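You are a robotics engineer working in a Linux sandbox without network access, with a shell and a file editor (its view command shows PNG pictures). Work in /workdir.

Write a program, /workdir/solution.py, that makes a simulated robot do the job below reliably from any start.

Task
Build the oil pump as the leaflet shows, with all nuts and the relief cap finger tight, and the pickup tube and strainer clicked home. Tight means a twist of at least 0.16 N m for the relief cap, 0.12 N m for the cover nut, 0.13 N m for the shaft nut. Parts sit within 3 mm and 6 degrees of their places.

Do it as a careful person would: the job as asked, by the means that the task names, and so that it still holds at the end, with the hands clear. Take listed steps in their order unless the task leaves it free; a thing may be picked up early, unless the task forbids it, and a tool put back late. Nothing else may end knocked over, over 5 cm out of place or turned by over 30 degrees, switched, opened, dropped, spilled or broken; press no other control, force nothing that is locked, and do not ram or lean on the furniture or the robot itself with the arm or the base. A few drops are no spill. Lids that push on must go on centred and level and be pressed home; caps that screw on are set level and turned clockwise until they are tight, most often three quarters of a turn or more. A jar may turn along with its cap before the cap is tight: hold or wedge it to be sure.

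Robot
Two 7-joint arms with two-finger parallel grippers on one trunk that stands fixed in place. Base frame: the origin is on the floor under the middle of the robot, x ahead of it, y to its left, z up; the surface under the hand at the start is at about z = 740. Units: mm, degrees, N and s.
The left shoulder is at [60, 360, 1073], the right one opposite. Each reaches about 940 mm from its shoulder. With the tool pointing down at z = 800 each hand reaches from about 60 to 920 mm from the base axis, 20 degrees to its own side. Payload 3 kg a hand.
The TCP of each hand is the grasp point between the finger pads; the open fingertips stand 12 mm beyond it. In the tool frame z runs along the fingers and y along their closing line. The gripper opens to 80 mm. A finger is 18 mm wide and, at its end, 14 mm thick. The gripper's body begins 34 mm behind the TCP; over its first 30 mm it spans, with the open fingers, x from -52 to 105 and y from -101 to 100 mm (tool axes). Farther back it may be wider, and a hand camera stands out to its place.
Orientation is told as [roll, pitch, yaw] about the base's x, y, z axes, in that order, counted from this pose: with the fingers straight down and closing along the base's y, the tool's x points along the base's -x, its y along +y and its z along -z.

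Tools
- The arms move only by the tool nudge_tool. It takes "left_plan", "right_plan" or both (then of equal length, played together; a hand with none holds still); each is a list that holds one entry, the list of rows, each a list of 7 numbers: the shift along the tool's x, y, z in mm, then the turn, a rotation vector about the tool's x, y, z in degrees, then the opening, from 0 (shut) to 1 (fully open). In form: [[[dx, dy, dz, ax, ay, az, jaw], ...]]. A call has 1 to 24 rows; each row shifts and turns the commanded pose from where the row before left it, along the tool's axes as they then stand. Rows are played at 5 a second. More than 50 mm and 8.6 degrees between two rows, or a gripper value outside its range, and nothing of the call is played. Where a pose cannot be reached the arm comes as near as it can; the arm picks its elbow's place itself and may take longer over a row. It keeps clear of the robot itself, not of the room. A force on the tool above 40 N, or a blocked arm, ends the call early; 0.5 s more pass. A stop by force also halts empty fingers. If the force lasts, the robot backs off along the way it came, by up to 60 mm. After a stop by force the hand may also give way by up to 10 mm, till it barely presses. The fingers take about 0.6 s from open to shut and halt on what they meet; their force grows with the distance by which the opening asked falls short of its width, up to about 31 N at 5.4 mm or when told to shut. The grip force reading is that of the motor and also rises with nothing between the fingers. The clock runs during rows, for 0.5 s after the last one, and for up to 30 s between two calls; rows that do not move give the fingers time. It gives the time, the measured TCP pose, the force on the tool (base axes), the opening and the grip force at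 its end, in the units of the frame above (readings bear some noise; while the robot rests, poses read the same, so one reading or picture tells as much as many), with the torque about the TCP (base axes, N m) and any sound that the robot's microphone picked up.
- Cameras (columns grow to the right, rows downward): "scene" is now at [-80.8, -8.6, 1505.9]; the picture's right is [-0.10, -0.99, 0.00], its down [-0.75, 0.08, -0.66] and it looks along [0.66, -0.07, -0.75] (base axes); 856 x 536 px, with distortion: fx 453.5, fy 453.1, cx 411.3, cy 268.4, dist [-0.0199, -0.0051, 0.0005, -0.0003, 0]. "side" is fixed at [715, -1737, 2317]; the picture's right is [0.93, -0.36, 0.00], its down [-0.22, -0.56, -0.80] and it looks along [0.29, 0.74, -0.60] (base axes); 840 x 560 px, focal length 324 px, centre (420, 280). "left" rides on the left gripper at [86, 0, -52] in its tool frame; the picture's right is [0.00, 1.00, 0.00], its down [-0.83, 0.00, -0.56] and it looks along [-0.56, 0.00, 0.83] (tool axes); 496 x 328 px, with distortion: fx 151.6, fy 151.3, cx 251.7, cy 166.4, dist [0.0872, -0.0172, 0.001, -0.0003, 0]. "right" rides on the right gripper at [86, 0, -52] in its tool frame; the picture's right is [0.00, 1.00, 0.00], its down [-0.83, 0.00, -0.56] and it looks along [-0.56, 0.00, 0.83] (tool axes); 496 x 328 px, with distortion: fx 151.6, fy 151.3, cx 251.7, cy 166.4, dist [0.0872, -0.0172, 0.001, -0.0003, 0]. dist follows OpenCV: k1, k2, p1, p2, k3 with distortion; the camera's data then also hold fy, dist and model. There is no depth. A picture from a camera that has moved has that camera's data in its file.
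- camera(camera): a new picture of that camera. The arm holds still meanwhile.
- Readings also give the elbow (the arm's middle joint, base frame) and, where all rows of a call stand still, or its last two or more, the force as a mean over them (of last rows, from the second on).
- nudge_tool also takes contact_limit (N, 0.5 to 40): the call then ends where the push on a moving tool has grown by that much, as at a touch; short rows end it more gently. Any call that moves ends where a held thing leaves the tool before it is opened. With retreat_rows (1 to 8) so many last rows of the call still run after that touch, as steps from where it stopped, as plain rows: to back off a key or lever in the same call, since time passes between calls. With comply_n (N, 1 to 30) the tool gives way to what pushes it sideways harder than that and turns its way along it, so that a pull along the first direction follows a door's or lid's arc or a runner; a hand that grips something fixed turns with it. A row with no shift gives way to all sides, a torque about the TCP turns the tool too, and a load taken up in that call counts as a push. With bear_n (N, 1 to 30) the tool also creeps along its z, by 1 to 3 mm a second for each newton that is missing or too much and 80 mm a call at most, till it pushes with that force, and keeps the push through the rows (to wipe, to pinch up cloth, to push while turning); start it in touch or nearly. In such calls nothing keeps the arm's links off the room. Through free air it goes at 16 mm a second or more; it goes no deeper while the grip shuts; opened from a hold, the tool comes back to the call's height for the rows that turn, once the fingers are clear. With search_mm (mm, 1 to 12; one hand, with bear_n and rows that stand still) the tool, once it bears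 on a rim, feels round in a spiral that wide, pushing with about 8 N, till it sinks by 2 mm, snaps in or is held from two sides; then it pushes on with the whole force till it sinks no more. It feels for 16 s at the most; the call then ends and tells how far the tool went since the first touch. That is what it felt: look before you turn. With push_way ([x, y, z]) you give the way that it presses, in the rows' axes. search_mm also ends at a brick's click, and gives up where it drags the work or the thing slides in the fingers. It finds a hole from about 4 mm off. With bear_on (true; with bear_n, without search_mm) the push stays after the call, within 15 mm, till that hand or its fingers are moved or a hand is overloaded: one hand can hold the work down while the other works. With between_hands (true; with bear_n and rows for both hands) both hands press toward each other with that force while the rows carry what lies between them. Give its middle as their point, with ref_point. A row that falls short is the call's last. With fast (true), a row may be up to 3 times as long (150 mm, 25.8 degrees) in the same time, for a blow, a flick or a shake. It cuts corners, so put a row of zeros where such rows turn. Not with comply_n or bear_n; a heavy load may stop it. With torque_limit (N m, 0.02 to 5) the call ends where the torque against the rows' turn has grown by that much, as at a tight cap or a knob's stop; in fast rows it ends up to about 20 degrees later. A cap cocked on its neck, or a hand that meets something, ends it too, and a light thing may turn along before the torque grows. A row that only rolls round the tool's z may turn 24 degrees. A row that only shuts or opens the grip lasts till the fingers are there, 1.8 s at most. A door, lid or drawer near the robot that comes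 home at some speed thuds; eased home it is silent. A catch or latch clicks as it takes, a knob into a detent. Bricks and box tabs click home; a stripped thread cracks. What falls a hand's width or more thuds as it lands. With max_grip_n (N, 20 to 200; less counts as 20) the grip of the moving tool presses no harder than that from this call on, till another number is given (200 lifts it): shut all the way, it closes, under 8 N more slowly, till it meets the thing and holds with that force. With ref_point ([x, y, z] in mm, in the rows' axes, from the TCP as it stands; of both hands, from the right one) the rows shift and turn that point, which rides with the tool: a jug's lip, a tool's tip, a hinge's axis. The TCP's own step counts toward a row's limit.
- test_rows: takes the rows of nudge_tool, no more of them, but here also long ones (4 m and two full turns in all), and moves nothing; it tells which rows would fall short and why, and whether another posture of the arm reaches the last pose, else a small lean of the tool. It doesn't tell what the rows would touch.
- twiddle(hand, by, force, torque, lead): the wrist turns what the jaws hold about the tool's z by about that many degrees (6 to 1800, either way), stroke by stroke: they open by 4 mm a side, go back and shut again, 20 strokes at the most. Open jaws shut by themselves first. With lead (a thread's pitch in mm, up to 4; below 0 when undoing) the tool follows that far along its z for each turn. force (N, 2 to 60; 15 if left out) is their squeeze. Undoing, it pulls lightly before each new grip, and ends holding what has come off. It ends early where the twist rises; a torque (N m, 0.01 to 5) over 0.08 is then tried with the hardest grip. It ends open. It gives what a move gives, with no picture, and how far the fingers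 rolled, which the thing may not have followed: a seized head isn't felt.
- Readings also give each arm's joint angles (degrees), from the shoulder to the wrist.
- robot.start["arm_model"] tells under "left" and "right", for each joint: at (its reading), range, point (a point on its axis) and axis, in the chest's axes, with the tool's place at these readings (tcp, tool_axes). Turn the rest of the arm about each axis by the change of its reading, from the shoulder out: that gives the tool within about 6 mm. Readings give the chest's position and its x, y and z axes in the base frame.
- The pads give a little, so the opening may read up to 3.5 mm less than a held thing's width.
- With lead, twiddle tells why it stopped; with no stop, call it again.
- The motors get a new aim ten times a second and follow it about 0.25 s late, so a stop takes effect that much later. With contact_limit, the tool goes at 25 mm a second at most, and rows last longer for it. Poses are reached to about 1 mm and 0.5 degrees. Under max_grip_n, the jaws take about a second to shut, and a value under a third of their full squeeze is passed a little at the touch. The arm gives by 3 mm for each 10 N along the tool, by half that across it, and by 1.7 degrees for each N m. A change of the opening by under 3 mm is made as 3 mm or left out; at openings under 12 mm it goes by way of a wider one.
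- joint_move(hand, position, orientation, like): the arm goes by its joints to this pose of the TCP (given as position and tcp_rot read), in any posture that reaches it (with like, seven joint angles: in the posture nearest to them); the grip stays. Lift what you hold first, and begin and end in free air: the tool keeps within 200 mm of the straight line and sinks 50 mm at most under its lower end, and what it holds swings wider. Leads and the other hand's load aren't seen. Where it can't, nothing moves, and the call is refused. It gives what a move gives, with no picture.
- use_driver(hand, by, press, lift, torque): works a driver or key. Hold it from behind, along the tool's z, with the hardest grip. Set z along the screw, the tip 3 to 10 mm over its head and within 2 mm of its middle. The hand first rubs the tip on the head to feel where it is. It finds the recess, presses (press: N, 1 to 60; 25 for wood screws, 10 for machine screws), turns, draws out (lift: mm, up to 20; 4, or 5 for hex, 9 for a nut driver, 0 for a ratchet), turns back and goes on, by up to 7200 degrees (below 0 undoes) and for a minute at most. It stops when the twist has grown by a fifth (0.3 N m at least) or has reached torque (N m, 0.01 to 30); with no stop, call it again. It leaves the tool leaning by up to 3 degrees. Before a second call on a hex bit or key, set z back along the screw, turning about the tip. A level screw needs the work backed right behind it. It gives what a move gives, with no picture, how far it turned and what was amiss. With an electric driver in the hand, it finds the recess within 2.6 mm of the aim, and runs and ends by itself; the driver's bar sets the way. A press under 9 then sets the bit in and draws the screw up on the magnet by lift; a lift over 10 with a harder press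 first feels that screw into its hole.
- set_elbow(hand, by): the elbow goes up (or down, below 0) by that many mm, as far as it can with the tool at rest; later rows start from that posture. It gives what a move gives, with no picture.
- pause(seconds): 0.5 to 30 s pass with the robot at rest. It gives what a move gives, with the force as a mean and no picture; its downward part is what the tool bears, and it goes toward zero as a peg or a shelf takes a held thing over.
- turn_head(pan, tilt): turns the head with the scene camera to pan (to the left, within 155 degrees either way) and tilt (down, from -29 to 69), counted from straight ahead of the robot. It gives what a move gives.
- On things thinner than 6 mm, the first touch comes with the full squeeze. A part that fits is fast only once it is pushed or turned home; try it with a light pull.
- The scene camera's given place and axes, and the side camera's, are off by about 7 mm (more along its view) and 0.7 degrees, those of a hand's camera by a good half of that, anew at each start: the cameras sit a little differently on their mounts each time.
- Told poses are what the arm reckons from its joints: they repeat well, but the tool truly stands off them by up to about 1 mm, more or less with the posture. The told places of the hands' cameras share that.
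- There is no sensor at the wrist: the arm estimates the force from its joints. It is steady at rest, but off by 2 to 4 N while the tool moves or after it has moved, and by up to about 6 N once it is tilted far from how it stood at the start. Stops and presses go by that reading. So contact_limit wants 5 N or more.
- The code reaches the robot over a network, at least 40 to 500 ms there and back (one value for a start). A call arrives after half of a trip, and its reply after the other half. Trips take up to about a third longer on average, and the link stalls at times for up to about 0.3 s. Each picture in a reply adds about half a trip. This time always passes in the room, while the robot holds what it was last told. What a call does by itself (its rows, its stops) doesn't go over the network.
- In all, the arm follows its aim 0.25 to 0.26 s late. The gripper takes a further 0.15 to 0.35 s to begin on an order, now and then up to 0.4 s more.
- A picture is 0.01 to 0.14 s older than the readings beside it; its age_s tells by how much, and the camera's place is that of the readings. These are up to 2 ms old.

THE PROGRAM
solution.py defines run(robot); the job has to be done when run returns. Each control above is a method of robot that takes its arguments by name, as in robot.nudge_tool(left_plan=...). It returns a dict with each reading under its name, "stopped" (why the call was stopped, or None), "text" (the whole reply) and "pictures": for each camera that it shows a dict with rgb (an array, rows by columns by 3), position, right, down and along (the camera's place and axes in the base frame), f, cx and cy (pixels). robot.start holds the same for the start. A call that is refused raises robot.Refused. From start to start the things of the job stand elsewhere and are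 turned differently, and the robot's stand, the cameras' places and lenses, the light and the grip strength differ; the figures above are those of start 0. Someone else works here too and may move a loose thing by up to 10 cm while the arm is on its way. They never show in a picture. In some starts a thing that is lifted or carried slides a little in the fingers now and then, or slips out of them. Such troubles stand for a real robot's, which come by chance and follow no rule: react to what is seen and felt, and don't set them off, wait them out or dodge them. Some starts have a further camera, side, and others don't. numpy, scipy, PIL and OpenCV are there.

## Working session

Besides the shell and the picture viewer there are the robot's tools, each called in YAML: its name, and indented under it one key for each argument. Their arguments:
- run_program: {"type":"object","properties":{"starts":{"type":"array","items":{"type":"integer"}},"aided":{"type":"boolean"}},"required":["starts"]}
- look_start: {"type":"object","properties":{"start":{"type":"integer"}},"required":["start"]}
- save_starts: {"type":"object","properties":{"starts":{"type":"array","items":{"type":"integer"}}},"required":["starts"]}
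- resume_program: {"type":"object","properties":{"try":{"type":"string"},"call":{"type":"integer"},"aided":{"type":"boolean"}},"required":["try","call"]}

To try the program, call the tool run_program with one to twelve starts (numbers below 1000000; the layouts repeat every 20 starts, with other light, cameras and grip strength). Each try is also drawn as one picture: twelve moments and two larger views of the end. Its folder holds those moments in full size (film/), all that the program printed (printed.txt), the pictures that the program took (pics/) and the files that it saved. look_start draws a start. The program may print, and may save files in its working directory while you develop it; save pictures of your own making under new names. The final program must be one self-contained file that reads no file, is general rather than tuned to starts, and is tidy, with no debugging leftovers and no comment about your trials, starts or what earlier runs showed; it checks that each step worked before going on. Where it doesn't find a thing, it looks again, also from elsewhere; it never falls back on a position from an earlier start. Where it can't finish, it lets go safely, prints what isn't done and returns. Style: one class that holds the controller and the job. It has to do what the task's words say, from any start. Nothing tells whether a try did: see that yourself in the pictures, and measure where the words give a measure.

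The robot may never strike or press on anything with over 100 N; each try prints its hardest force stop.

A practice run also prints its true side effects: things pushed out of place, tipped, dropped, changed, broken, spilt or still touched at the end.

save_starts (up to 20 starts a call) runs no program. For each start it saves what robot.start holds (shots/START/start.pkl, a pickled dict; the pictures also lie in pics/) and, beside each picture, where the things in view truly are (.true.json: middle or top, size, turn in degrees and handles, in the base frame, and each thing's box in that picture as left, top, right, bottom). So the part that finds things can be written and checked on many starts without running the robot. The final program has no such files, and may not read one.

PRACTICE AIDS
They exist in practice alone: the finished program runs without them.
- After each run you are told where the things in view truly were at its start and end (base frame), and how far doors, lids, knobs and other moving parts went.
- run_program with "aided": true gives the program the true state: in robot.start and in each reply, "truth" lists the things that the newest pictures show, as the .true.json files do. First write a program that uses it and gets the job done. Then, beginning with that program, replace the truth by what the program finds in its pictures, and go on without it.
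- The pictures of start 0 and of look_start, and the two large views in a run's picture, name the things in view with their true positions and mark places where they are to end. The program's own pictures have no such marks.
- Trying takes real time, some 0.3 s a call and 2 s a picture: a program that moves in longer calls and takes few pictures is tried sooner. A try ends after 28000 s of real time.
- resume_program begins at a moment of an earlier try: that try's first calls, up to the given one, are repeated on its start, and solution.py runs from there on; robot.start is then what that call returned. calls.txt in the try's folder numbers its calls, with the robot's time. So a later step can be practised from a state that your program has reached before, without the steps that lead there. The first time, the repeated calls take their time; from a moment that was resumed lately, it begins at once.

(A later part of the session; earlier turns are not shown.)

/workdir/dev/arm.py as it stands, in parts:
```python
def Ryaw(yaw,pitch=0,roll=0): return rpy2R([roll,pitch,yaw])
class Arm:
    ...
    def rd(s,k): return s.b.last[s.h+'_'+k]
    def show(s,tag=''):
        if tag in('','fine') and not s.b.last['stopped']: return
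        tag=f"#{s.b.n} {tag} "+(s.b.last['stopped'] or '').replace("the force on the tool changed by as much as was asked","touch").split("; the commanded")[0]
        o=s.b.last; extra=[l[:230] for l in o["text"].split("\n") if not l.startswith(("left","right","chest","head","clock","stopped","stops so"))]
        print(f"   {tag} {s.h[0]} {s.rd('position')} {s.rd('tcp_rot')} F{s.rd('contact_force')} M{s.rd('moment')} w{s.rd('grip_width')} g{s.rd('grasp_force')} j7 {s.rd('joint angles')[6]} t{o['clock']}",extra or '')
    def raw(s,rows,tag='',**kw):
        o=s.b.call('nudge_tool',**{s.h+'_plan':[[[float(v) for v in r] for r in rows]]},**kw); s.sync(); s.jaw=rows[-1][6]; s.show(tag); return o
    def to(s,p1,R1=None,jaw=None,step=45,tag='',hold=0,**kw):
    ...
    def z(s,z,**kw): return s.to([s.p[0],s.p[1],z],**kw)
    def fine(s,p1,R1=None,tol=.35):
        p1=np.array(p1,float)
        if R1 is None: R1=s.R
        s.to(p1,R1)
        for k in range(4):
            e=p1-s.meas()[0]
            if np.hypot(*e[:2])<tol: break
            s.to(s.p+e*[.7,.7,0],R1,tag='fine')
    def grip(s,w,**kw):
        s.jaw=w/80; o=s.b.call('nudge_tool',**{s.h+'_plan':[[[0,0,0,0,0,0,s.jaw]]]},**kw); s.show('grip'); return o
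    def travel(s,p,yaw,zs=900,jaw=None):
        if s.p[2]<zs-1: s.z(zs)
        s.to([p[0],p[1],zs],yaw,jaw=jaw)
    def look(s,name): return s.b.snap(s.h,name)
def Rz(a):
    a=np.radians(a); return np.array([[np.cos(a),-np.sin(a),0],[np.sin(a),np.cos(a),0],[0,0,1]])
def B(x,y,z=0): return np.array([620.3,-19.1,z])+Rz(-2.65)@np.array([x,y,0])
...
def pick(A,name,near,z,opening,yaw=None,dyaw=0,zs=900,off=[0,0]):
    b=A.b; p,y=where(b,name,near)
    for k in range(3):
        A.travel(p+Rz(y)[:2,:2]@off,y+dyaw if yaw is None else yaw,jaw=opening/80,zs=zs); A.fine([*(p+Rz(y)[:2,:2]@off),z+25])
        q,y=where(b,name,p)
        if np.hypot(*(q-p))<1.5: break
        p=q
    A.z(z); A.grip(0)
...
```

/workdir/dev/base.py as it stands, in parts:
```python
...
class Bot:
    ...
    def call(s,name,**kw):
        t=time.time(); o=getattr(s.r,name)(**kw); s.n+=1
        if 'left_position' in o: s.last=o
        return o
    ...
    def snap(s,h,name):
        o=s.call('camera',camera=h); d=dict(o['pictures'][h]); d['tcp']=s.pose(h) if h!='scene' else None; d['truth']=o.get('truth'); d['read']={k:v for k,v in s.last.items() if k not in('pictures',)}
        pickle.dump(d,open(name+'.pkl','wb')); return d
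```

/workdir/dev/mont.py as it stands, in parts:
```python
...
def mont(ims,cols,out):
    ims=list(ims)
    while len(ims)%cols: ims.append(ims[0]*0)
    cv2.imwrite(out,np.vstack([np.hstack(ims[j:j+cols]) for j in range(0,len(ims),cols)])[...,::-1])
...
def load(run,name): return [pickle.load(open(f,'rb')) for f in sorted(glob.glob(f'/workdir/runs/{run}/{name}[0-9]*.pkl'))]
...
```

```bash
cd /workdir
cat > dev/e11.py <<'E'
def tr(b,cam,names):
    o=b.call('camera',camera=cam); print('  T',[(t['name'][:9],t['centre'],t['foot_top_z'],t['yaw'],t['tilt']) for t in o['truth'] if any(n in t['name'] for n in names)])
def run(robot):
    b=Bot(robot); b.call('pause',seconds=.5); L=Arm(b,'left'); R=Arm(b,'right')
    R.grip(28); R.z(900); R.travel([600,-250],0)
    N=['drive','long','shaft nut','short']
    pick(R,'drive gear',[705,-209],764,50,yaw=43); R.look('d0')
    R.z(800); R.look('d1'); tr(b,'right',N)
    R.travel(B(-17.5,0),1); R.fine(B(-17.5,0,874)); R.look('d2')
    R.to([*R.p[:2],828],step=1.5,contact_limit=8,tag='insert'); R.look('d3'); tr(b,'right',N)
    R.grip(44); R.z(900); R.look('d4'); tr(b,'right',N)
    R.travel([506,-271],-1,jaw=.5); R.fine([506,-271,790]); tr(b,'right',N); R.z(756.5); R.grip(0)
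    R.travel(B(-17.5,0),100); R.fine(B(-17.5,0,866)); R.look('s0')
    R.to([*R.p[:2],845],step=1,contact_limit=6,tag='insert'); R.look('s1'); tr(b,'right',N)
    R.raw([[0,0,0,0,0,0,0]]*2+[[0,0,0,0,0,24,0]]*5,bear_n=8,torque_limit=.3,tag='turn'); tr(b,'right',N)
    j=31/80
    R.grip(31); R.z(R.p[2]+3)
    one=[[0,0,0,0,0,0,j]]+[[0,0,0,0,0,-24,j]]*5+[[0,0,0,0,0,0,0]]+[[0,0,.1,0,0,24,0]]*5
    for k in range(22):
        o=R.raw(one,tag='one',torque_limit=.35); tr(b,'right',N)
        if o['stopped'] and R.rd('grip_width')<24: break
E
cat dev/base.py dev/arm.py dev/e11.py > solution.py; tail -2 runs/012_start0/calls.txt
```

```text
386 485.9 s nudge_tool
387 486.1 s camera
```

resume_program:
  try: "runs/012_start0"
  call: 387
  aided: true

```text
start 0: the program ran to its end; ended at 636 s after 97 calls; force stops 0; side effects: lube lock is still touched; picture: runs/013_start0/film.png
truly, at the start (base frame, mm): oil pump body middle [644.0, -20.0, 772.0], turned -3.0 degrees; dowel middle [624.0, 322.0, 765.0], turned -90.0 degrees; dowel middle [624.0, 272.0, 765.0], turned -90.0 degrees; long-shaft gear middle [680.0, 83.0, 790.0], turned 29.0 degrees; short-shaft gear middle [807.0, 189.0, 773.0], turned 51.0 degrees; relief plunger middle [594.0, 75.0, 753.0], turned -53.0 degrees; relief spring middle [533.0, 302.0, 758.0], turned 26.0 degrees; pump cover middle [629.0, -358.0, 752.0], turned 2.0 degrees; flanged bush middle [534.0, 242.0, 752.0], turned -78.0 degrees; flanged bush middle [495.0, 15.0, 752.0], turned 108.0 degrees; drive gear middle [705.0, -209.0, 750.0], turned -137.0 degrees; relief cap middle [545.0, 399.0, 755.0], turned -17.0 degrees; cover nut middle [500.0, -319.0, 745.0], turned 27.0 degrees; cover nut middle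 [427.0, -238.0, 745.0], turned 17.0 degrees; cover nut middle [579.0, -154.0, 745.0], turned 108.0 degrees; cover nut middle [730.0, -409.0, 745.0], turned -167.0 degrees
truly, at the end (base frame, mm): oil pump body middle [644.0, -20.0, 772.0], turned -3.0 degrees; dowel middle [567.0, -17.0, 775.0], turned -93.0 degrees; long-shaft gear middle [603.0, -18.0, 795.0], turned 140.0 degrees; pump cover middle [620.0, -19.0, 792.0], turned -3.0 degrees; drive gear middle [602.0, -18.0, 822.0], turned -43.0 degrees; relief cap middle [718.0, -23.0, 796.0], turned 32.0 degrees; cover nut middle [500.0, -319.0, 745.0], turned 27.0 degrees; cover nut middle [427.0, -238.0, 745.0], turned 17.0 degrees; cover nut middle [562.0, -56.0, 796.0], turned 47.0 degrees; cover nut middle [730.0, -409.0, 745.0], turned -167.0 degrees; shaft nut middle [603.0, -18.0, 837.0], turned 10.0 degrees; pickup tube middle [441.0, -72.0, 759.0], turned -80.0 degrees; strainer middle [505.0, -496.0, 746.0], turned -112.0 degrees; parts block middle [655.0, 247.0, 747.0], turned -90.0 degrees; leaflet middle [904.0, -128.0, 873.0], turned -101.0 degrees
 -20.4] F[0.7, -0.2, 0.3] M[-0.06, 0.28, -0.01] w18.5 g31.0 j7 36.4 t604.5 
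  T [('long-shaf', [603.0, -18.0, 795.0], [745.0, 845.0], -9.0, 0), ('drive gea', [603.0, -18.0, 822.0], [812.0, 833.0], 172.0, 1), ('shaft nut', [603.0, -19.0, 839.0], [833.0, 844.0], 129.0, 0)]
   #84 one  r [602.8, -18.8, 847.3] [-0.1, 0.3, -20.1] F[-0.7, -0.1, 0.3] M[0.01, 0.32, -0.03] w18.5 g31.1 j7 35.7 t608.8 
  T [('long-shaf', [603.0, -18.0, 795.0], [745.0, 846.0], -10.0, 1), ('drive gea', [604.0, -19.0, 822.0], [812.0, 833.0], 171.0, 1), ('shaft nut', [603.0, -19.0, 838.0], [832.0, 844.0], 10.0, 1)]
   #86 one  r [602.7, -18.3, 846.8] [-0.1, 0.1, -20.2] F[-0.6, -0.6, 0.5] M[-0.06, 0.29, 0.01] w18.5 g30.7 j7 36.4 t613.2 
  T [('long-shaf', [603.0, -18.0, 795.0], [745.0, 845.0], -16.0, 0), ('drive gea', [604.0, -18.0, 822.0], [812.0, 832.0], 164.0, 0), ('shaft nut', [603.0, -18.0, 838.0], [832.0, 843.0], -111.0, 0)]
   #88 one  r [602.6, -17.8, 847.4] [0.2, -0.2, -20.1] F[1.2, -2.2, 2.4] M[0.06, 0.26, 0.15] w18.5 g30.7 j7 35.8 t617.6 
  T [('long-shaf', [603.0, -18.0, 795.0], [745.0, 845.0], -115.0, 0), ('drive gea', [603.0, -18.0, 822.0], [812.0, 832.0], 65.0, 0), ('shaft nut', [603.0, -18.0, 838.0], [832.0, 843.0], 130.0, 0)]
   #90 one  r [602.8, -18.2, 846.4] [0.1, 0.1, -19.8] F[-0.3, 0.8, 0.1] M[-0.18, 0.01, 0.07] w18.5 g31.3 j7 35.4 t621.9 
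  T [('long-shaf', [603.0, -18.0, 795.0], [745.0, 845.0], 130.0, 0), ('drive gea', [603.0, -18.0, 822.0], [812.0, 832.0], -51.0, 0), ('shaft nut', [603.0, -18.0, 837.0], [832.0, 843.0], 10.0, 0)]
   #92 one  r [602.8, -18.2, 846.6] [0.2, -0.1, -20.1] F[1.9, -0.9, 3.0] M[0.0, 0.32, 0.12] w18.5 g31.0 j7 35.5 t626.1 
  T [('long-shaf', [603.0, -18.0, 795.0], [745.0, 845.0], 14.0, 0), ('drive gea', [603.0, -18.0, 822.0], [812.0, 832.0], -168.0, 0), ('shaft nut', [603.0, -18.0, 837.0], [832.0, 843.0], -110.0, 0)]
   #94 one  r [603.2, -18.6, 846.6] [0.2, 0.4, -20.1] F[0.0, 1.2, 3.4] M[-0.18, 0.12, 0.0] w18.5 g31.0 j7 35.3 t630.2 
  T [('long-shaf', [603.0, -18.0, 795.0], [745.0, 845.0], -102.0, 0), ('drive gea', [603.0, -19.0, 822.0], [812.0, 832.0], 75.0, 0), ('shaft nut', [603.0, -18.0, 837.0], [832.0, 843.0], 130.0, 0)]
   #96 one  r [603.2, -18.4, 846.5] [0.2, -0.1, -20.3] F[-0.5, -0.2, 7.1] M[-0.19, 0.14, 0.01] w18.5 g30.9 j7 35.7 t635.4 
  T [('long-shaf', [603.0, -18.0, 795.0], [745.0, 845.0], 140.0, 0), ('drive gea', [602.0, -18.0, 822.0], [812.0, 832.0], -43.0, 0), ('shaft nut', [603.0, -18.0, 837.0], [832.0, 843.0], 10.0, 0)]
```

```bash
cd /workdir; cut -c1-250 runs/013_start0/printed.txt | head -70
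```

```text
   #2 grip  r [562.2, -55.1, 807.5] [0.1, 0.2, 42.4] F[1.3, -0.9, 0.5] M[0.03, -0.03, 0.02] w28.3 g0.1 j7 -19.5 t488.4 
at drive gear [705.0, -209.0, 750.0] -137.0
at drive gear [705.0, -209.0, 750.0] -137.0
   #14 grip  r [705.1, -208.6, 764.1] [-0.2, 0.0, 42.9] F[0.5, -0.2, 0.3] M[-0.07, 0.07, -0.02] w29.6 g30.8 j7 -39.4 t500.4 
  T [('long-shaf', [603.0, -18.0, 795.0], [745.0, 845.0], 1.0, 0), ('drive gea', [704.0, -209.0, 785.0], [775.0, 795.0], -137.0, 0), ('shaft nut', [506.0, -271.0, 745.0], [740.0, 751.0], 149.0, 0)]
   #25 insert stopped in row 4 (right hand): touch r [602.7, -18.2, 836.2] [-0.3, -0.1, 0.9] F[1.8, -0.2, -1.9] M[-0.05, 0.13, 0.07] w29.6 g30.3 j7 20.7 t513.6 
  T [('long-shaf', [603.0, -18.0, 795.0], [745.0, 845.0], 1.0, 0), ('drive gea', [603.0, -18.0, 822.0], [812.0, 832.0], -179.0, 0), ('shaft nut', [506.0, -271.0, 745.0], [740.0, 751.0], 149.0, 0)]
   #28 grip  r [602.9, -18.2, 836.4] [-0.2, -0.1, 0.9] F[2.1, -0.5, 0.8] M[-0.02, 0.16, 0.09] w43.7 g0.0 j7 20.7 t514.9 
  T [('long-shaf', [603.0, -18.0, 795.0], [745.0, 845.0], 1.0, 0), ('drive gea', [603.0, -18.0, 822.0], [812.0, 832.0], -179.0, 0), ('shaft nut', [506.0, -271.0, 745.0], [740.0, 751.0], 149.0, 0)]
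  T [('long-shaf', [603.0, -18.0, 795.0], [745.0, 845.0], 1.0, 0), ('drive gea', [603.0, -18.0, 822.0], [812.0, 832.0], -179.0, 0), ('shaft nut', [506.0, -271.0, 745.0], [740.0, 751.0], 149.0, 0)]
   #38 grip  r [505.6, -271.5, 756.1] [0.2, 0.0, -1.1] F[3.5, -0.7, 0.4] M[0.06, 0.34, 0.07] w18.5 g31.6 j7 -11.1 t523.1 
   #47 insert stopped in row 13 (right hand): touch r [602.8, -18.9, 856.3] [-0.1, 0.0, 100.2] F[2.9, -0.4, 1.4] M[-0.08, 0.32, 0.11] w18.5 g31.1 j7 -74.0 t535.1 
  T [('long-shaf', [603.0, -18.0, 795.0], [745.0, 845.0], 1.0, 0), ('short-sha', [638.0, -20.0, 778.0], [745.0, 811.0], 48.0, 0), ('drive gea', [603.0, -18.0, 822.0], [812.0, 832.0], -179.0, 0), ('shaft nut', [603.0, -18.0, 847.0], [841.0, 852.0], -1
   #50 turn  r [602.7, -18.4, 855.8] [0.0, -0.1, -20.0] F[0.8, -1.1, 7.3] M[-0.18, 0.36, 0.11] w18.5 g30.5 j7 36.3 t537.8 
  T [('long-shaf', [603.0, -18.0, 795.0], [745.0, 845.0], 1.0, 0), ('drive gea', [603.0, -18.0, 822.0], [812.0, 832.0], -179.0, 0), ('shaft nut', [603.0, -18.0, 846.0], [840.0, 852.0], 130.0, 0)]
   #52 grip  r [602.6, -18.5, 855.8] [0.0, -0.2, -20.0] F[2.8, -0.4, 1.3] M[-0.07, 0.31, 0.09] w31.5 g0.1 j7 36.3 t539.5 
   #54 one  r [602.9, -18.4, 854.7] [0.1, -0.1, -20.2] F[1.5, -0.5, -0.6] M[0.07, 0.07, 0.03] w18.5 g31.3 j7 36.4 t544.3 
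  T [('long-shaf', [603.0, -18.0, 795.0], [745.0, 845.0], -2.0, 0), ('drive gea', [603.0, -18.0, 822.0], [812.0, 832.0], 178.0, 0), ('shaft nut', [603.0, -19.0, 846.0], [840.0, 851.0], 10.0, 0)]
   #56 one  r [602.4, -18.5, 854.6] [0.2, -0.1, -20.0] F[3.0, 0.7, 0.1] M[-0.15, 0.42, 0.08] w18.5 g31.2 j7 36.5 t548.5 
  T [('long-shaf', [603.0, -18.0, 795.0], [745.0, 845.0], -3.0, 0), ('drive gea', [603.0, -18.0, 822.0], [812.0, 832.0], 177.0, 0), ('shaft nut', [603.0, -19.0, 845.0], [839.0, 851.0], -110.0, 0)]
   #58 one  r [602.7, -18.5, 854.3] [0.1, 0.0, -20.0] F[1.6, -1.2, -0.9] M[0.02, 0.26, 0.13] w18.5 g30.9 j7 36.0 t552.9 
  T [('long-shaf', [603.0, -18.0, 795.0], [745.0, 845.0], -4.0, 0), ('drive gea', [603.0, -18.0, 822.0], [812.0, 832.0], 176.0, 0), ('shaft nut', [603.0, -19.0, 845.0], [839.0, 850.0], 130.0, 0)]
   #60 one  r [602.7, -18.5, 853.4] [0.0, 0.0, -20.0] F[1.2, -1.3, 0.8] M[-0.02, 0.23, 0.02] w18.5 g31.3 j7 36.1 t557.2 
  T [('long-shaf', [603.0, -18.0, 795.0], [745.0, 845.0], -5.0, 0), ('drive gea', [603.0, -18.0, 822.0], [812.0, 832.0], 175.0, 0), ('shaft nut', [603.0, -18.0, 844.0], [838.0, 850.0], 10.0, 0)]
   #62 one  r [602.4, -18.7, 853.1] [0.2, 0.0, -20.0] F[3.1, 0.7, -0.3] M[-0.02, 0.34, 0.01] w18.5 g31.0 j7 35.9 t562.0 
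  T [('long-shaf', [603.0, -18.0, 795.0], [745.0, 845.0], -6.0, 0), ('drive gea', [603.0, -18.0, 822.0], [812.0, 832.0], 175.0, 0), ('shaft nut', [603.0, -19.0, 844.0], [838.0, 849.0], -110.0, 0)]
   #64 one  r [602.6, -18.4, 852.9] [0.2, 0.3, -20.1] F[-0.8, -0.3, -1.0] M[-0.11, 0.01, 0.01] w18.5 g30.7 j7 35.9 t566.4 
  T [('long-shaf', [603.0, -18.0, 795.0], [745.0, 845.0], -6.0, 0), ('drive gea', [603.0, -18.0, 822.0], [812.0, 832.0], 174.0, 0), ('shaft nut', [603.0, -19.0, 843.0], [838.0, 849.0], 130.0, 0)]
   #66 one  r [602.5, -18.2, 852.5] [0.0, -0.2, -19.8] F[2.6, -0.5, -0.8] M[-0.06, 0.17, -0.03] w18.5 g31.2 j7 36.6 t570.5 
  T [('long-shaf', [603.0, -18.0, 795.0], [745.0, 845.0], -7.0, 0), ('drive gea', [603.0, -18.0, 822.0], [812.0, 832.0], 174.0, 0), ('shaft nut', [603.0, -18.0, 843.0], [837.0, 848.0], 10.0, 0)]
   #68 one  r [602.9, -18.3, 851.5] [0.2, 0.4, -20.1] F[-1.8, 0.0, 0.5] M[-0.03, 0.14, -0.05] w18.5 g30.8 j7 36.2 t574.8 
  T [('long-shaf', [603.0, -18.0, 795.0], [745.0, 845.0], -7.0, 0), ('drive gea', [603.0, -18.0, 822.0], [812.0, 832.0], 174.0, 0), ('shaft nut', [603.0, -19.0, 842.0], [836.0, 848.0], -111.0, 0)]
   #70 one  r [602.7, -18.2, 851.8] [0.1, -0.1, -20.3] F[1.9, 0.7, 3.0] M[-0.01, 0.24, 0.05] w18.5 g31.0 j7 36.2 t578.9 
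  T [('long-shaf', [603.0, -18.0, 795.0], [745.0, 845.0], -7.0, 0), ('drive gea', [603.0, -18.0, 822.0], [812.0, 832.0], 174.0, 0), ('shaft nut', [603.0, -18.0, 842.0], [836.0, 847.0], 129.0, 0)]
   #72 one  r [602.9, -18.5, 850.6] [0.2, 0.2, -19.9] F[-2.1, 0.7, 0.1] M[-0.23, 0.17, 0.06] w18.5 g31.0 j7 36.1 t583.3 
  T [('long-shaf', [603.0, -18.0, 795.0], [745.0, 845.0], -7.0, 0), ('drive gea', [603.0, -18.0, 822.0], [812.0, 832.0], 174.0, 0), ('shaft nut', [603.0, -19.0, 841.0], [835.0, 847.0], 10.0, 0)]
   #74 one  r [603.1, -18.8, 850.6] [0.2, 0.0, -20.0] F[2.6, 1.5, 0.7] M[-0.17, 0.14, 0.07] w18.5 g30.9 j7 35.8 t587.4 
  T [('long-shaf', [603.0, -18.0, 795.0], [745.0, 845.0], -7.0, 0), ('drive gea', [603.0, -18.0, 822.0], [812.0, 833.0], 173.0, 1), ('shaft nut', [603.0, -19.0, 841.0], [835.0, 846.0], -110.0, 0)]
   #76 one  r [602.8, -18.4, 850.1] [0.1, -0.2, -20.3] F[3.0, 0.4, 0.4] M[-0.12, 0.26, -0.01] w18.5 g31.2 j7 36.6 t591.7 
  T [('long-shaf', [603.0, -18.0, 795.0], [745.0, 845.0], -7.0, 0), ('drive gea', [603.0, -18.0, 822.0], [812.0, 832.0], 173.0, 0), ('shaft nut', [603.0, -18.0, 840.0], [834.0, 846.0], 129.0, 0)]
   #78 one  r [603.2, -18.2, 849.1] [-0.1, 0.1, -20.1] F[2.2, 0.5, -1.5] M[-0.01, 0.04, 0.01] w18.5 g30.9 j7 35.9 t596.1 
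  T [('long-shaf', [603.0, -18.0, 795.0], [745.0, 845.0], -8.0, 0), ('drive gea', [603.0, -18.0, 822.0], [812.0, 832.0], 173.0, 0), ('shaft nut', [603.0, -18.0, 840.0], [834.0, 845.0], 10.0, 0)]
   #80 one  r [602.7, -18.4, 848.8] [-0.1, 0.0, -19.8] F[1.3, 1.0, 0.0] M[-0.04, 0.32, 0.01] w18.5 g31.3 j7 35.7 t600.5 
  T [('long-shaf', [603.0, -18.0, 795.0], [745.0, 845.0], -8.0, 0), ('drive gea', [603.0, -19.0, 822.0], [812.0, 833.0], 172.0, 1), ('shaft nut', [603.0, -19.0, 839.0], [833.0, 845.0], -110.0, 0)]
   #82 one  r [602.4, -18.3, 848.1] [0.1, 0.2, -20.4] F[0.7, -0.2, 0.3] M[-0.06, 0.28, -0.01] w18.5 g31.0 j7 36.4 t604.5 
  T [('long-shaf', [603.0, -18.0, 795.0], [745.0, 845.0], -9.0, 0), ('drive gea', [603.0, -18.0, 822.0], [812.0, 833.0], 172.0, 1), ('shaft nut', [603.0, -19.0, 839.0], [833.0, 844.0], 129.0, 0)]
   #84 one  r [602.8, -18.8, 847.3] [-0.1, 0.3, -20.1] F[-0.7, -0.1, 0.3] M[0.01, 0.32, -0.03] w18.5 g31.1 j7 35.7 t608.8 
  T [('long-shaf', [603.0, -18.0, 795.0], [745.0, 846.0], -10.0, 1), ('drive gea', [604.0, -19.0, 822.0], [812.0, 833.0], 171.0, 1), ('shaft nut', [603.0, -19.0, 838.0], [832.0, 844.0], 10.0, 1)]
   #86 one  r [602.7, -18.3, 846.8] [-0.1, 0.1, -20.2] F[-0.6, -0.6, 0.5] M[-0.06, 0.29, 0.01] w18.5 g30.7 j7 36.4 t613.2 
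  T [('long-shaf', [603.0, -18.0, 795.0], [745.0, 845.0], -16.0, 0), ('drive gea', [604.0, -18.0, 822.0], [812.0, 832.0], 164.0, 0), ('shaft nut', [603.0, -18.0, 838.0], [832.0, 843.0], -111.0, 0)]
   #88 one  r [602.6, -17.8, 847.4] [0.2, -0.2, -20.1] F[1.2, -2.2, 2.4] M[0.06, 0.26, 0.15] w18.5 g30.7 j7 35.8 t617.6 
  T [('long-shaf', [603.0, -18.0, 795.0], [745.0, 845.0], -115.0, 0), ('drive gea', [603.0, -18.0, 822.0], [812.0, 832.0], 65.0, 0), ('shaft nut', [603.0, -18.0, 838.0], [832.0, 843.0], 130.0, 0)]
   #90 one  r [602.8, -18.2, 846.4] [0.1, 0.1, -19.8] F[-0.3, 0.8, 0.1] M[-0.18, 0.01, 0.07] w18.5 g31.3 j7 35.4 t621.9 
  T [('long-shaf', [603.0, -18.0, 795.0], [745.0, 845.0], 130.0, 0), ('drive gea', [603.0, -18.0, 822.0], [812.0, 832.0], -51.0, 0), ('shaft nut', [603.0, -18.0, 837.0], [832.0, 843.0], 10.0, 0)]
   #92 one  r [602.8, -18.2, 846.6] [0.2, -0.1, -20.1] F[1.9, -0.9, 3.0] M[0.0, 0.32, 0.12] w18.5 g31.0 j7 35.5 t626.1 
  T [('long-shaf', [603.0, -18.0, 795.0], [745.0, 845.0], 14.0, 0), ('drive gea', [603.0, -18.0, 822.0], [812.0, 832.0], -168.0, 0), ('shaft nut', [603.0, -18.0, 837.0], [832.0, 843.0], -110.0, 0)]
   #94 one  r [603.2, -18.6, 846.6] [0.2, 0.4, -20.1] F[0.0, 1.2, 3.4] M[-0.18, 0.12, 0.0] w18.5 g31.0 j7 35.3 t630.2 
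  T [('long-shaf', [603.0, -18.0, 795.0], [745.0, 845.0], -102.0, 0), ('drive gea', [603.0, -19.0, 822.0], [812.0, 832.0], 75.0, 0), ('shaft nut', [603.0, -18.0, 837.0], [832.0, 843.0], 130.0, 0)]
   #96 one  r [603.2, -18.4, 846.5] [0.2, -0.1, -20.3] F[-0.5, -0.2, 7.1] M[-0.19, 0.14, 0.01] w18.5 g30.9 j7 35.7 t635.4 
  T [('long-shaf', [603.0, -18.0, 795.0], [745.0, 845.0], 140.0, 0), ('drive gea', [602.0, -18.0, 822.0], [812.0, 832.0], -43.0, 0), ('shaft nut', [603.0, -18.0, 837.0], [832.0, 843.0], 10.0, 0)]
```

```bash
cd /workdir
cat > dev/e12.py <<'E'
def tr(b,cam,names):
    o=b.call('camera',camera=cam); print('  T',[(t['name'][:9],t['centre'],t['foot_top_z'],t['yaw'],t['tilt']) for t in o['truth'] if any(n in t['name'] for n in names)])
def test(A,p1,R1,jaw=1):
    rows=[[*(A.R.T@(p1-A.p)),*Rot.from_matrix(A.R.T@R1).as_rotvec(degrees=True),jaw]]
    o=A.b.call('test_rows',**{A.h+'_plan':[[[float(v) for v in r] for r in rows]]}); print('test',o['text'][:400])
def run(robot):
    b=Bot(robot); b.call('pause',seconds=.5); L=Arm(b,'left'); R=Arm(b,'right')
    N=['drive','long','shaft nut','body']
    R.grip(31); S=B(-17.5,0,848); R.to(S,40); R.fine(S,Ryaw(100)); R.grip(0)
    for yaw,tilt,side in((-80,50,1),):
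        Rh=Ryaw(yaw,-tilt); u=Rz(yaw)@[1,0,0]
        c=B(-17.5,0,820)-33*u
        p=c-Rh@[0,47*side,12]
        L.to([p[0]-150*u[0],p[1]-150*u[1],980],Rh,jaw=1)
        L.to(p-Rh[:,2]*80); L.look('h0')
        for back in (40,20,0): test(L,p-Rh[:,2]*back,Rh)
        L.to(p-Rh[:,2]*12,step=10,contact_limit=10,tag='near'); L.look('h1'); R.look('h2'); b.snap('scene','h3')
        L.to(p+Rh[:,2]*8,step=2,contact_limit=6,tag='touch'); tr(b,'right',N)
        L.raw([[0,0,0,0,0,0,1]]*3,bear_n=20,bear_on=True,tag='bear'); L.look('h4'); R.look('h5'); b.snap('scene','h6'); tr(b,'right',N)
        R.show('start')
        for k in range(8):
            R.raw([[0,0,0,0,0,3,0]]+[[0,0,0,0,0,0,0]]*2,tag='inc'); tr(b,'right',N)
        L.show('L')
        R.grip(31); L.to(L.p-Rh[:,2]*100); tr(b,'right',N)
        R.z(920)
E
cat dev/base.py dev/arm.py dev/e12.py > solution.py; tail -2 runs/013_start0/calls.txt
```

```text
483 635.4 s nudge_tool
484 635.5 s camera
```

resume_program:
  try: "runs/013_start0"
  call: 484
  aided: true

```text
start 0: the program ran to its end; ended at 672 s after 45 calls; force stops 0; side effects: none; picture: runs/014_start0/film.png
truly, at the start (base frame, mm): oil pump body middle [644.0, -20.0, 772.0], turned -3.0 degrees; dowel middle [624.0, 322.0, 765.0], turned -90.0 degrees; dowel middle [624.0, 272.0, 765.0], turned -90.0 degrees; long-shaft gear middle [680.0, 83.0, 790.0], turned 29.0 degrees; short-shaft gear middle [807.0, 189.0, 773.0], turned 51.0 degrees; relief plunger middle [594.0, 75.0, 753.0], turned -53.0 degrees; relief spring middle [533.0, 302.0, 758.0], turned 26.0 degrees; pump cover middle [629.0, -358.0, 752.0], turned 2.0 degrees; flanged bush middle [534.0, 242.0, 752.0], turned -78.0 degrees; flanged bush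 middle [495.0, 15.0, 752.0], turned 108.0 degrees; drive gear middle [705.0, -209.0, 750.0], turned -137.0 degrees; relief cap middle [545.0, 399.0, 755.0], turned -17.0 degrees; cover nut middle [500.0, -319.0, 745.0], turned 27.0 degrees; cover nut middle [427.0, -238.0, 745.0], turned 17.0 degrees; cover nut middle [579.0, -154.0, 745.0], turned 108.0 degrees; cover nut middle [730.0, -409.0, 745.0], turned -167.0 degrees
truly, at the end (base frame, mm): oil pump body middle [644.0, -20.0, 772.0], turned -3.0 degrees; dowel middle [674.0, -31.0, 775.0], turned -93.0 degrees; dowel middle [567.0, -17.0, 775.0], turned -93.0 degrees; long-shaft gear middle [603.0, -18.0, 795.0], turned 134.0 degrees; short-shaft gear middle [639.0, -20.0, 778.0], turned -89.0 degrees; pump cover middle [620.0, -19.0, 792.0], turned -3.0 degrees; flanged bush middle [639.0, -20.0, 799.0], turned -81.0 degrees; flanged bush middle [603.0, -18.0, 799.0], turned 96.0 degrees; drive gear middle [603.0, -18.0, 822.0], turned -50.0 degrees; relief cap middle [718.0, -23.0, 796.0], turned 32.0 degrees; cover nut middle [500.0, -319.0, 745.0], turned 27.0 degrees; cover nut middle [427.0, -238.0, 745.0], turned 17.0 degrees; cover nut middle [562.0, -56.0, 796.0], turned 47.0 degrees; cover nut middle [730.0, -409.0, 745.0], turned -167.0 degrees; shaft nut middle [603.0, -18.0, 837.0], turned 4.0 degrees; pickup tube middle [441.0, -72.0, 759.0], turned -80.0 degrees
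0], [812.0, 832.0], -50.0, 0), ('shaft nut', [603.0, -18.0, 837.0], [832.0, 843.0], 4.0, 0)]
   #34 inc stopped in row 1 (right hand): the arm was blocked (forearm on the other arm) r [602.8, -18.3, 846.8] [-0.3, 0.1, 94.1] F[2.1, -0.1, -1.6] M[-0.1, 0.2, 0.08] w18.5 g30.7 j7 -66.8 t665.4 
  T [('oil pump ', [644.0, -20.0, 772.0], [740.0, 803.0], -3.0, 0), ('long-shaf', [603.0, -18.0, 795.0], [745.0, 845.0], 134.0, 0), ('drive gea', [603.0, -18.0, 822.0], [812.0, 832.0], -50.0, 0), ('shaft nut', [603.0, -18.0, 837.0], [832.0, 843.0], 4.0, 0)]
   #36 inc stopped in row 1 (right hand): the arm was blocked (forearm on the other arm) r [602.8, -18.2, 846.8] [-0.3, 0.1, 94.1] F[2.3, -0.9, -0.7] M[0.0, 0.24, 0.05] w18.5 g31.0 j7 -66.7 t666.3 
  T [('oil pump ', [644.0, -20.0, 772.0], [740.0, 803.0], -3.0, 0), ('long-shaf', [603.0, -18.0, 795.0], [745.0, 845.0], 134.0, 0), ('drive gea', [603.0, -18.0, 822.0], [812.0, 832.0], -50.0, 0), ('shaft nut', [603.0, -18.0, 837.0], [832.0, 843.0], 4.0, 0)]
   #38 inc stopped in row 1 (right hand): the arm was blocked (forearm on the other arm) r [602.8, -18.2, 846.8] [-0.3, 0.1, 94.1] F[2.3, -1.2, -0.3] M[0.05, 0.24, -0.01] w18.5 g30.5 j7 -66.7 t667.2 
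  T [('oil pump ', [644.0, -20.0, 772.0], [740.0, 803.0], -3.0, 0), ('long-shaf', [603.0, -18.0, 795.0], [745.0, 845.0], 134.0, 0), ('drive gea', [603.0, -18.0, 822.0], [812.0, 832.0], -50.0, 0), ('shaft nut', [603.0, -18.0, 837.0], [832.0, 843.0], 4.0, 0)]
   #40 inc stopped in row 1 (right hand): the arm was blocked (forearm on the other arm) r [602.8, -18.2, 846.8] [-0.3, 0.1, 94.1] F[1.9, -0.6, 0.0] M[-0.05, 0.22, 0.0] w18.5 g31.0 j7 -66.7 t668.1 
  T [('oil pump ', [644.0, -20.0, 772.0], [740.0, 803.0], -3.0, 0), ('long-shaf', [603.0, -18.0, 795.0], [745.0, 845.0], 134.0, 0), ('drive gea', [603.0, -18.0, 822.0], [812.0, 832.0], -50.0, 0), ('shaft nut', [603.0, -18.0, 837.0], [832.0, 843.0], 4.0, 0)]
   #41 L stopped in row 1 (right hand): the arm was blocked (forearm on the other arm) l [550.6, 21.6, 829.1] [-0.2, -50.0, -79.4] F[-1.3, -0.2, -0.3] M[-0.03, -0.2, 0.26] w80.1 g0.1 j7 -138.0 t668.1 
   #42 grip  r [602.8, -18.2, 846.8] [-0.3, 0.1, 94.1] F[2.0, -0.6, 0.1] M[-0.05, 0.23, 0.01] w31.5 g0.1 j7 -66.7 t669.4 
  T [('oil pump ', [644.0, -20.0, 772.0], [740.0, 803.0], -3.0, 0), ('long-shaf', [603.0, -18.0, 795.0], [745.0, 845.0], 134.0, 0), ('drive gea', [603.0, -18.0, 822.0], [812.0, 832.0], -50.0, 0), ('shaft nut', [603.0, -18.0, 837.0], [832.0, 843.0], 4.0, 0)]
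```

```bash
cd /workdir; cut -c1-330 runs/014_start0/printed.txt | head -70
```

```text
   #2 grip  r [603.1, -18.4, 846.4] [0.2, -0.1, -20.5] F[1.3, 0.3, 0.7] M[-0.16, 0.1, -0.04] w31.5 g0.1 j7 35.9 t638.2 
   #8 grip  r [603.2, -18.3, 846.8] [-0.2, 0.0, 99.9] F[0.9, 0.0, -0.5] M[-0.13, 0.06, 0.02] w18.5 g30.7 j7 -72.3 t646.5 
test every row is in reach
test every row is in reach
test every row is in reach
   #15 near  l [546.4, 24.3, 835.3] [0.1, -50.1, -80.0] F[-0.4, -0.2, 1.4] M[0.22, 0.0, 0.12] w80.1 g0.1 j7 -143.4 t654.5 
   #19 touch  l [548.3, 20.3, 831.0] [0.1, -50.1, -80.0] F[0.5, -1.0, 0.4] M[0.19, -0.02, 0.01] w80.1 g0.0 j7 -143.8 t657.5 
  T [('oil pump ', [644.0, -20.0, 772.0], [740.0, 803.0], -3.0, 0), ('long-shaf', [603.0, -18.0, 795.0], [745.0, 845.0], 140.0, 0), ('drive gea', [603.0, -18.0, 822.0], [812.0, 832.0], -44.0, 0), ('shaft nut', [603.0, -18.0, 837.0], [832.0, 843.0], 10.0, 0)]
   #21 bear stopped in row 1 (right hand): the arm was blocked l [550.3, 21.5, 829.8] [-0.2, -49.9, -79.5] F[-1.0, -0.4, -0.4] M[-0.04, -0.15, 0.24] w80.1 g0.0 j7 -138.0 t659.7 ['the left forearm leant on something, up to 19 N']
  T [('oil pump ', [644.0, -20.0, 772.0], [740.0, 803.0], -3.0, 0), ('long-shaf', [603.0, -18.0, 795.0], [745.0, 845.0], 140.0, 0), ('drive gea', [603.0, -18.0, 822.0], [812.0, 832.0], -44.0, 0), ('shaft nut', [603.0, -18.0, 837.0], [832.0, 843.0], 10.0, 0)]
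   #25 start stopped in row 1 (right hand): the arm was blocked r [603.0, -18.5, 846.8] [-0.2, 0.1, 99.9] F[0.8, -1.3, -0.8] M[-0.09, 0.1, 0.01] w18.5 g30.8 j7 -72.3 t659.7 ['the left forearm leant on something, up to 19 N']
   #26 inc  r [602.9, -18.2, 846.8] [-0.3, 0.1, 97.1] F[1.9, 0.5, -1.2] M[-0.05, 0.16, 0.04] w18.5 g31.7 j7 -69.6 t661.4 
  T [('oil pump ', [644.0, -20.0, 772.0], [740.0, 803.0], -3.0, 0), ('long-shaf', [603.0, -18.0, 795.0], [745.0, 845.0], 137.0, 0), ('drive gea', [603.0, -18.0, 822.0], [812.0, 832.0], -47.0, 0), ('shaft nut', [603.0, -18.0, 837.0], [832.0, 843.0], 7.0, 0)]
   #28 inc  r [602.8, -18.3, 846.8] [-0.3, 0.1, 94.2] F[0.4, 0.3, -0.1] M[0.04, 0.06, 0.02] w18.5 g31.3 j7 -66.9 t662.7 ['the right forearm leant on something, up to 5 N']
  T [('oil pump ', [644.0, -20.0, 772.0], [740.0, 803.0], -3.0, 0), ('long-shaf', [603.0, -18.0, 795.0], [745.0, 845.0], 134.0, 0), ('drive gea', [603.0, -18.0, 822.0], [812.0, 832.0], -50.0, 0), ('shaft nut', [603.0, -18.0, 837.0], [832.0, 843.0], 4.0, 0)]
   #30 inc stopped in row 1 (left hand): the arm was blocked (forearm on the other arm) r [602.7, -18.3, 846.8] [-0.3, 0.1, 94.1] F[0.4, 0.8, -0.8] M[-0.07, 0.02, 0.0] w18.5 g31.1 j7 -66.8 t663.6 ['the right forearm leant on something, up to 5 N']
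  T [('oil pump ', [644.0, -20.0, 772.0], [740.0, 803.0], -3.0, 0), ('long-shaf', [603.0, -18.0, 795.0], [745.0, 845.0], 134.0, 0), ('drive gea', [603.0, -18.0, 822.0], [812.0, 832.0], -50.0, 0), ('shaft nut', [603.0, -18.0, 837.0], [832.0, 843.0], 4.0, 0)]
   #32 inc stopped in row 1 (right hand): the arm was blocked (forearm on the other arm) r [602.7, -18.3, 846.8] [-0.3, 0.1, 94.1] F[1.9, 0.1, -1.7] M[-0.04, 0.19, -0.01] w18.5 g30.8 j7 -66.8 t664.5 
  T [('oil pump ', [644.0, -20.0, 772.0], [740.0, 803.0], -3.0, 0), ('long-shaf', [603.0, -18.0, 795.0], [745.0, 845.0], 134.0, 0), ('drive gea', [603.0, -18.0, 822.0], [812.0, 832.0], -50.0, 0), ('shaft nut', [603.0, -18.0, 837.0], [832.0, 843.0], 4.0, 0)]
   #34 inc stopped in row 1 (right hand): the arm was blocked (forearm on the other arm) r [602.8, -18.3, 846.8] [-0.3, 0.1, 94.1] F[2.1, -0.1, -1.6] M[-0.1, 0.2, 0.08] w18.5 g30.7 j7 -66.8 t665.4 
  T [('oil pump ', [644.0, -20.0, 772.0], [740.0, 803.0], -3.0, 0), ('long-shaf', [603.0, -18.0, 795.0], [745.0, 845.0], 134.0, 0), ('drive gea', [603.0, -18.0, 822.0], [812.0, 832.0], -50.0, 0), ('shaft nut', [603.0, -18.0, 837.0], [832.0, 843.0], 4.0, 0)]
   #36 inc stopped in row 1 (right hand): the arm was blocked (forearm on the other arm) r [602.8, -18.2, 846.8] [-0.3, 0.1, 94.1] F[2.3, -0.9, -0.7] M[0.0, 0.24, 0.05] w18.5 g31.0 j7 -66.7 t666.3 
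  T [('oil pump ', [644.0, -20.0, 772.0], [740.0, 803.0], -3.0, 0), ('long-shaf', [603.0, -18.0, 795.0], [745.0, 845.0], 134.0, 0), ('drive gea', [603.0, -18.0, 822.0], [812.0, 832.0], -50.0, 0), ('shaft nut', [603.0, -18.0, 837.0], [832.0, 843.0], 4.0, 0)]
   #38 inc stopped in row 1 (right hand): the arm was blocked (forearm on the other arm) r [602.8, -18.2, 846.8] [-0.3, 0.1, 94.1] F[2.3, -1.2, -0.3] M[0.05, 0.24, -0.01] w18.5 g30.5 j7 -66.7 t667.2 
  T [('oil pump ', [644.0, -20.0, 772.0], [740.0, 803.0], -3.0, 0), ('long-shaf', [603.0, -18.0, 795.0], [745.0, 845.0], 134.0, 0), ('drive gea', [603.0, -18.0, 822.0], [812.0, 832.0], -50.0, 0), ('shaft nut', [603.0, -18.0, 837.0], [832.0, 843.0], 4.0, 0)]
   #40 inc stopped in row 1 (right hand): the arm was blocked (forearm on the other arm) r [602.8, -18.2, 846.8] [-0.3, 0.1, 94.1] F[1.9, -0.6, 0.0] M[-0.05, 0.22, 0.0] w18.5 g31.0 j7 -66.7 t668.1 
  T [('oil pump ', [644.0, -20.0, 772.0], [740.0, 803.0], -3.0, 0), ('long-shaf', [603.0, -18.0, 795.0], [745.0, 845.0], 134.0, 0), ('drive gea', [603.0, -18.0, 822.0], [812.0, 832.0], -50.0, 0), ('shaft nut', [603.0, -18.0, 837.0], [832.0, 843.0], 4.0, 0)]
   #41 L stopped in row 1 (right hand): the arm was blocked (forearm on the other arm) l [550.6, 21.6, 829.1] [-0.2, -50.0, -79.4] F[-1.3, -0.2, -0.3] M[-0.03, -0.2, 0.26] w80.1 g0.1 j7 -138.0 t668.1 
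   #42 grip  r [602.8, -18.2, 846.8] [-0.3, 0.1, 94.1] F[2.0, -0.6, 0.1] M[-0.05, 0.23, 0.01] w31.5 g0.1 j7 -66.7 t669.4 
  T [('oil pump ', [644.0, -20.0, 772.0], [740.0, 803.0], -3.0, 0), ('long-shaf', [603.0, -18.0, 795.0], [745.0, 845.0], 134.0, 0), ('drive gea', [603.0, -18.0, 822.0], [812.0, 832.0], -50.0, 0), ('shaft nut', [603.0, -18.0, 837.0], [832.0, 843.0], 4.0, 0)]
```

```bash
cd /workdir; cat > dev/t1.py <<'E'
import sys; sys.path.insert(0,'/workdir/dev')
from mont import *
D=load('014_start0','h')
ims=[cv2.resize(d['rgb'],(856,536)) for d in D]
mont([ims[1],ims[3],ims[4],ims[6]],2,'/workdir/v/a.png')
for d in D: print(d['read']['left_joint angles'],d['read']['right_joint angles'],d['read']['left_elbow'])
s=pickle.load(open('/workdir/shots/0/start.pkl','rb')); print(json.dumps(s['arm_model']))
E
python dev/t1.py
```

```text
[9.4, 17.9, 15.4, 132.0, 91.7, 35.6, -138.9] [40.4, 33.4, -8.7, 106.6, 7.2, 40.4, -72.3] [226.9, 310.3, 1349.0]
[13.2, 28.1, 17.2, 123.9, 97.8, 30.6, -143.4] [40.4, 33.4, -8.7, 106.6, 7.2, 40.4, -72.3] [266.9, 286.0, 1315.1]
[13.2, 28.1, 17.2, 123.9, 97.8, 30.6, -143.4] [40.4, 33.4, -8.7, 106.6, 7.2, 40.4, -72.3] [266.9, 286.0, 1315.1]
[13.2, 28.1, 17.2, 123.9, 97.8, 30.6, -143.4] [40.4, 33.4, -8.7, 106.6, 7.2, 40.4, -72.3] [266.9, 286.0, 1315.1]
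[-26.3, 51.1, 61.5, 124.1, 71.7, 1.7, -138.0] [40.4, 33.4, -8.7, 106.6, 7.2, 40.5, -72.3] [335.0, 414.9, 1240.8]
[-26.3, 51.1, 61.5, 124.1, 71.7, 1.7, -138.0] [40.4, 33.4, -8.7, 106.6, 7.2, 40.5, -72.3] [335.0, 414.9, 1240.8]
[-26.3, 51.1, 61.5, 124.1, 71.7, 1.7, -138.0] [40.4, 33.4, -8.7, 106.6, 7.2, 40.5, -72.3] [335.0, 414.9, 1240.8]
{"left": {"at": [9.49, 3.68, 5.19, 115.29, -0.36, 61.02, 14.77], "range": [[-164.0, 164.0], [-99.0, 99.0], [-164.0, 164.0], [6.0, 174.0], [-164.0, 164.0], [-33.0, 179.0], [-209.0, 119.0]], "point": [[60.0, 360.0, 0.0], [60.0, 360.0, 0.0], [80.0, 356.7, 315.3], [159.6, 335.8, 310.1], [523.2, 239.9, 196.4], [523.2, 239.9, 196.4], [608.3, 217.3, 89.4]], "axis": [[0.0, 0.0, -1.0], [0.1649, 0.9863, 0.0], [-0.0633, 0.0106, -0.9979], [0.2533, 0.9674, -0.0058], [-0.8458, 0.2244, 0.4841], [0.2562, 0.9666, -0.0003], [-0.0004, 0.0004, 1.0]], "slides": [false, false, false, false, false, false, false], "tcp": [608.3, 217.3, -10.6], "tool_axes": [[-1.0, 0.0013, -0.0004], [0.0013, 1.0, -0.0004], [0.0004, -0.0004, -1.0]]}, "right": {"at": [1.87, -3.95, 0.13, 125.44, 0.0, 58.52, 1.98], "range": [[-164.0, 164.0], [-99.0, 99.0], [-164.0, 164.0], [6.0, 174.0], [-164.0, 164.0], [-33.0, 179.0], [-209.0, 119.0]], "point": [[60.0, -360.0, 0.0], [60.0, -360.0, 0.0], [38.2, -360.7, 315.2], [120.5, -357.8, 320.9], [490.8, -344.9, 190.7], [490.8, -344.9, 190.7], [578.7, -341.8, 83.7]], "axis": [[0.0, 0.0, 1.0], [-0.0327, 0.9995, 0.0], [-0.0689, -0.0023, 0.9976], [-0.035, 0.9994, -0.0002], [0.8522, 0.0297, -0.5224], [-0.035, 0.9994, -0.0001], [-0.0001, -0.0001, -1.0]], "slides": [false, false, false, false, false, false, false], "tcp": [578.7, -341.9, -16.3], "tool_axes": [[-1.0, -0.0004, 0.0001], [-0.0004, 1.0, -0.0001], [-0.0001, -0.0001, -1.0]]}}
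```

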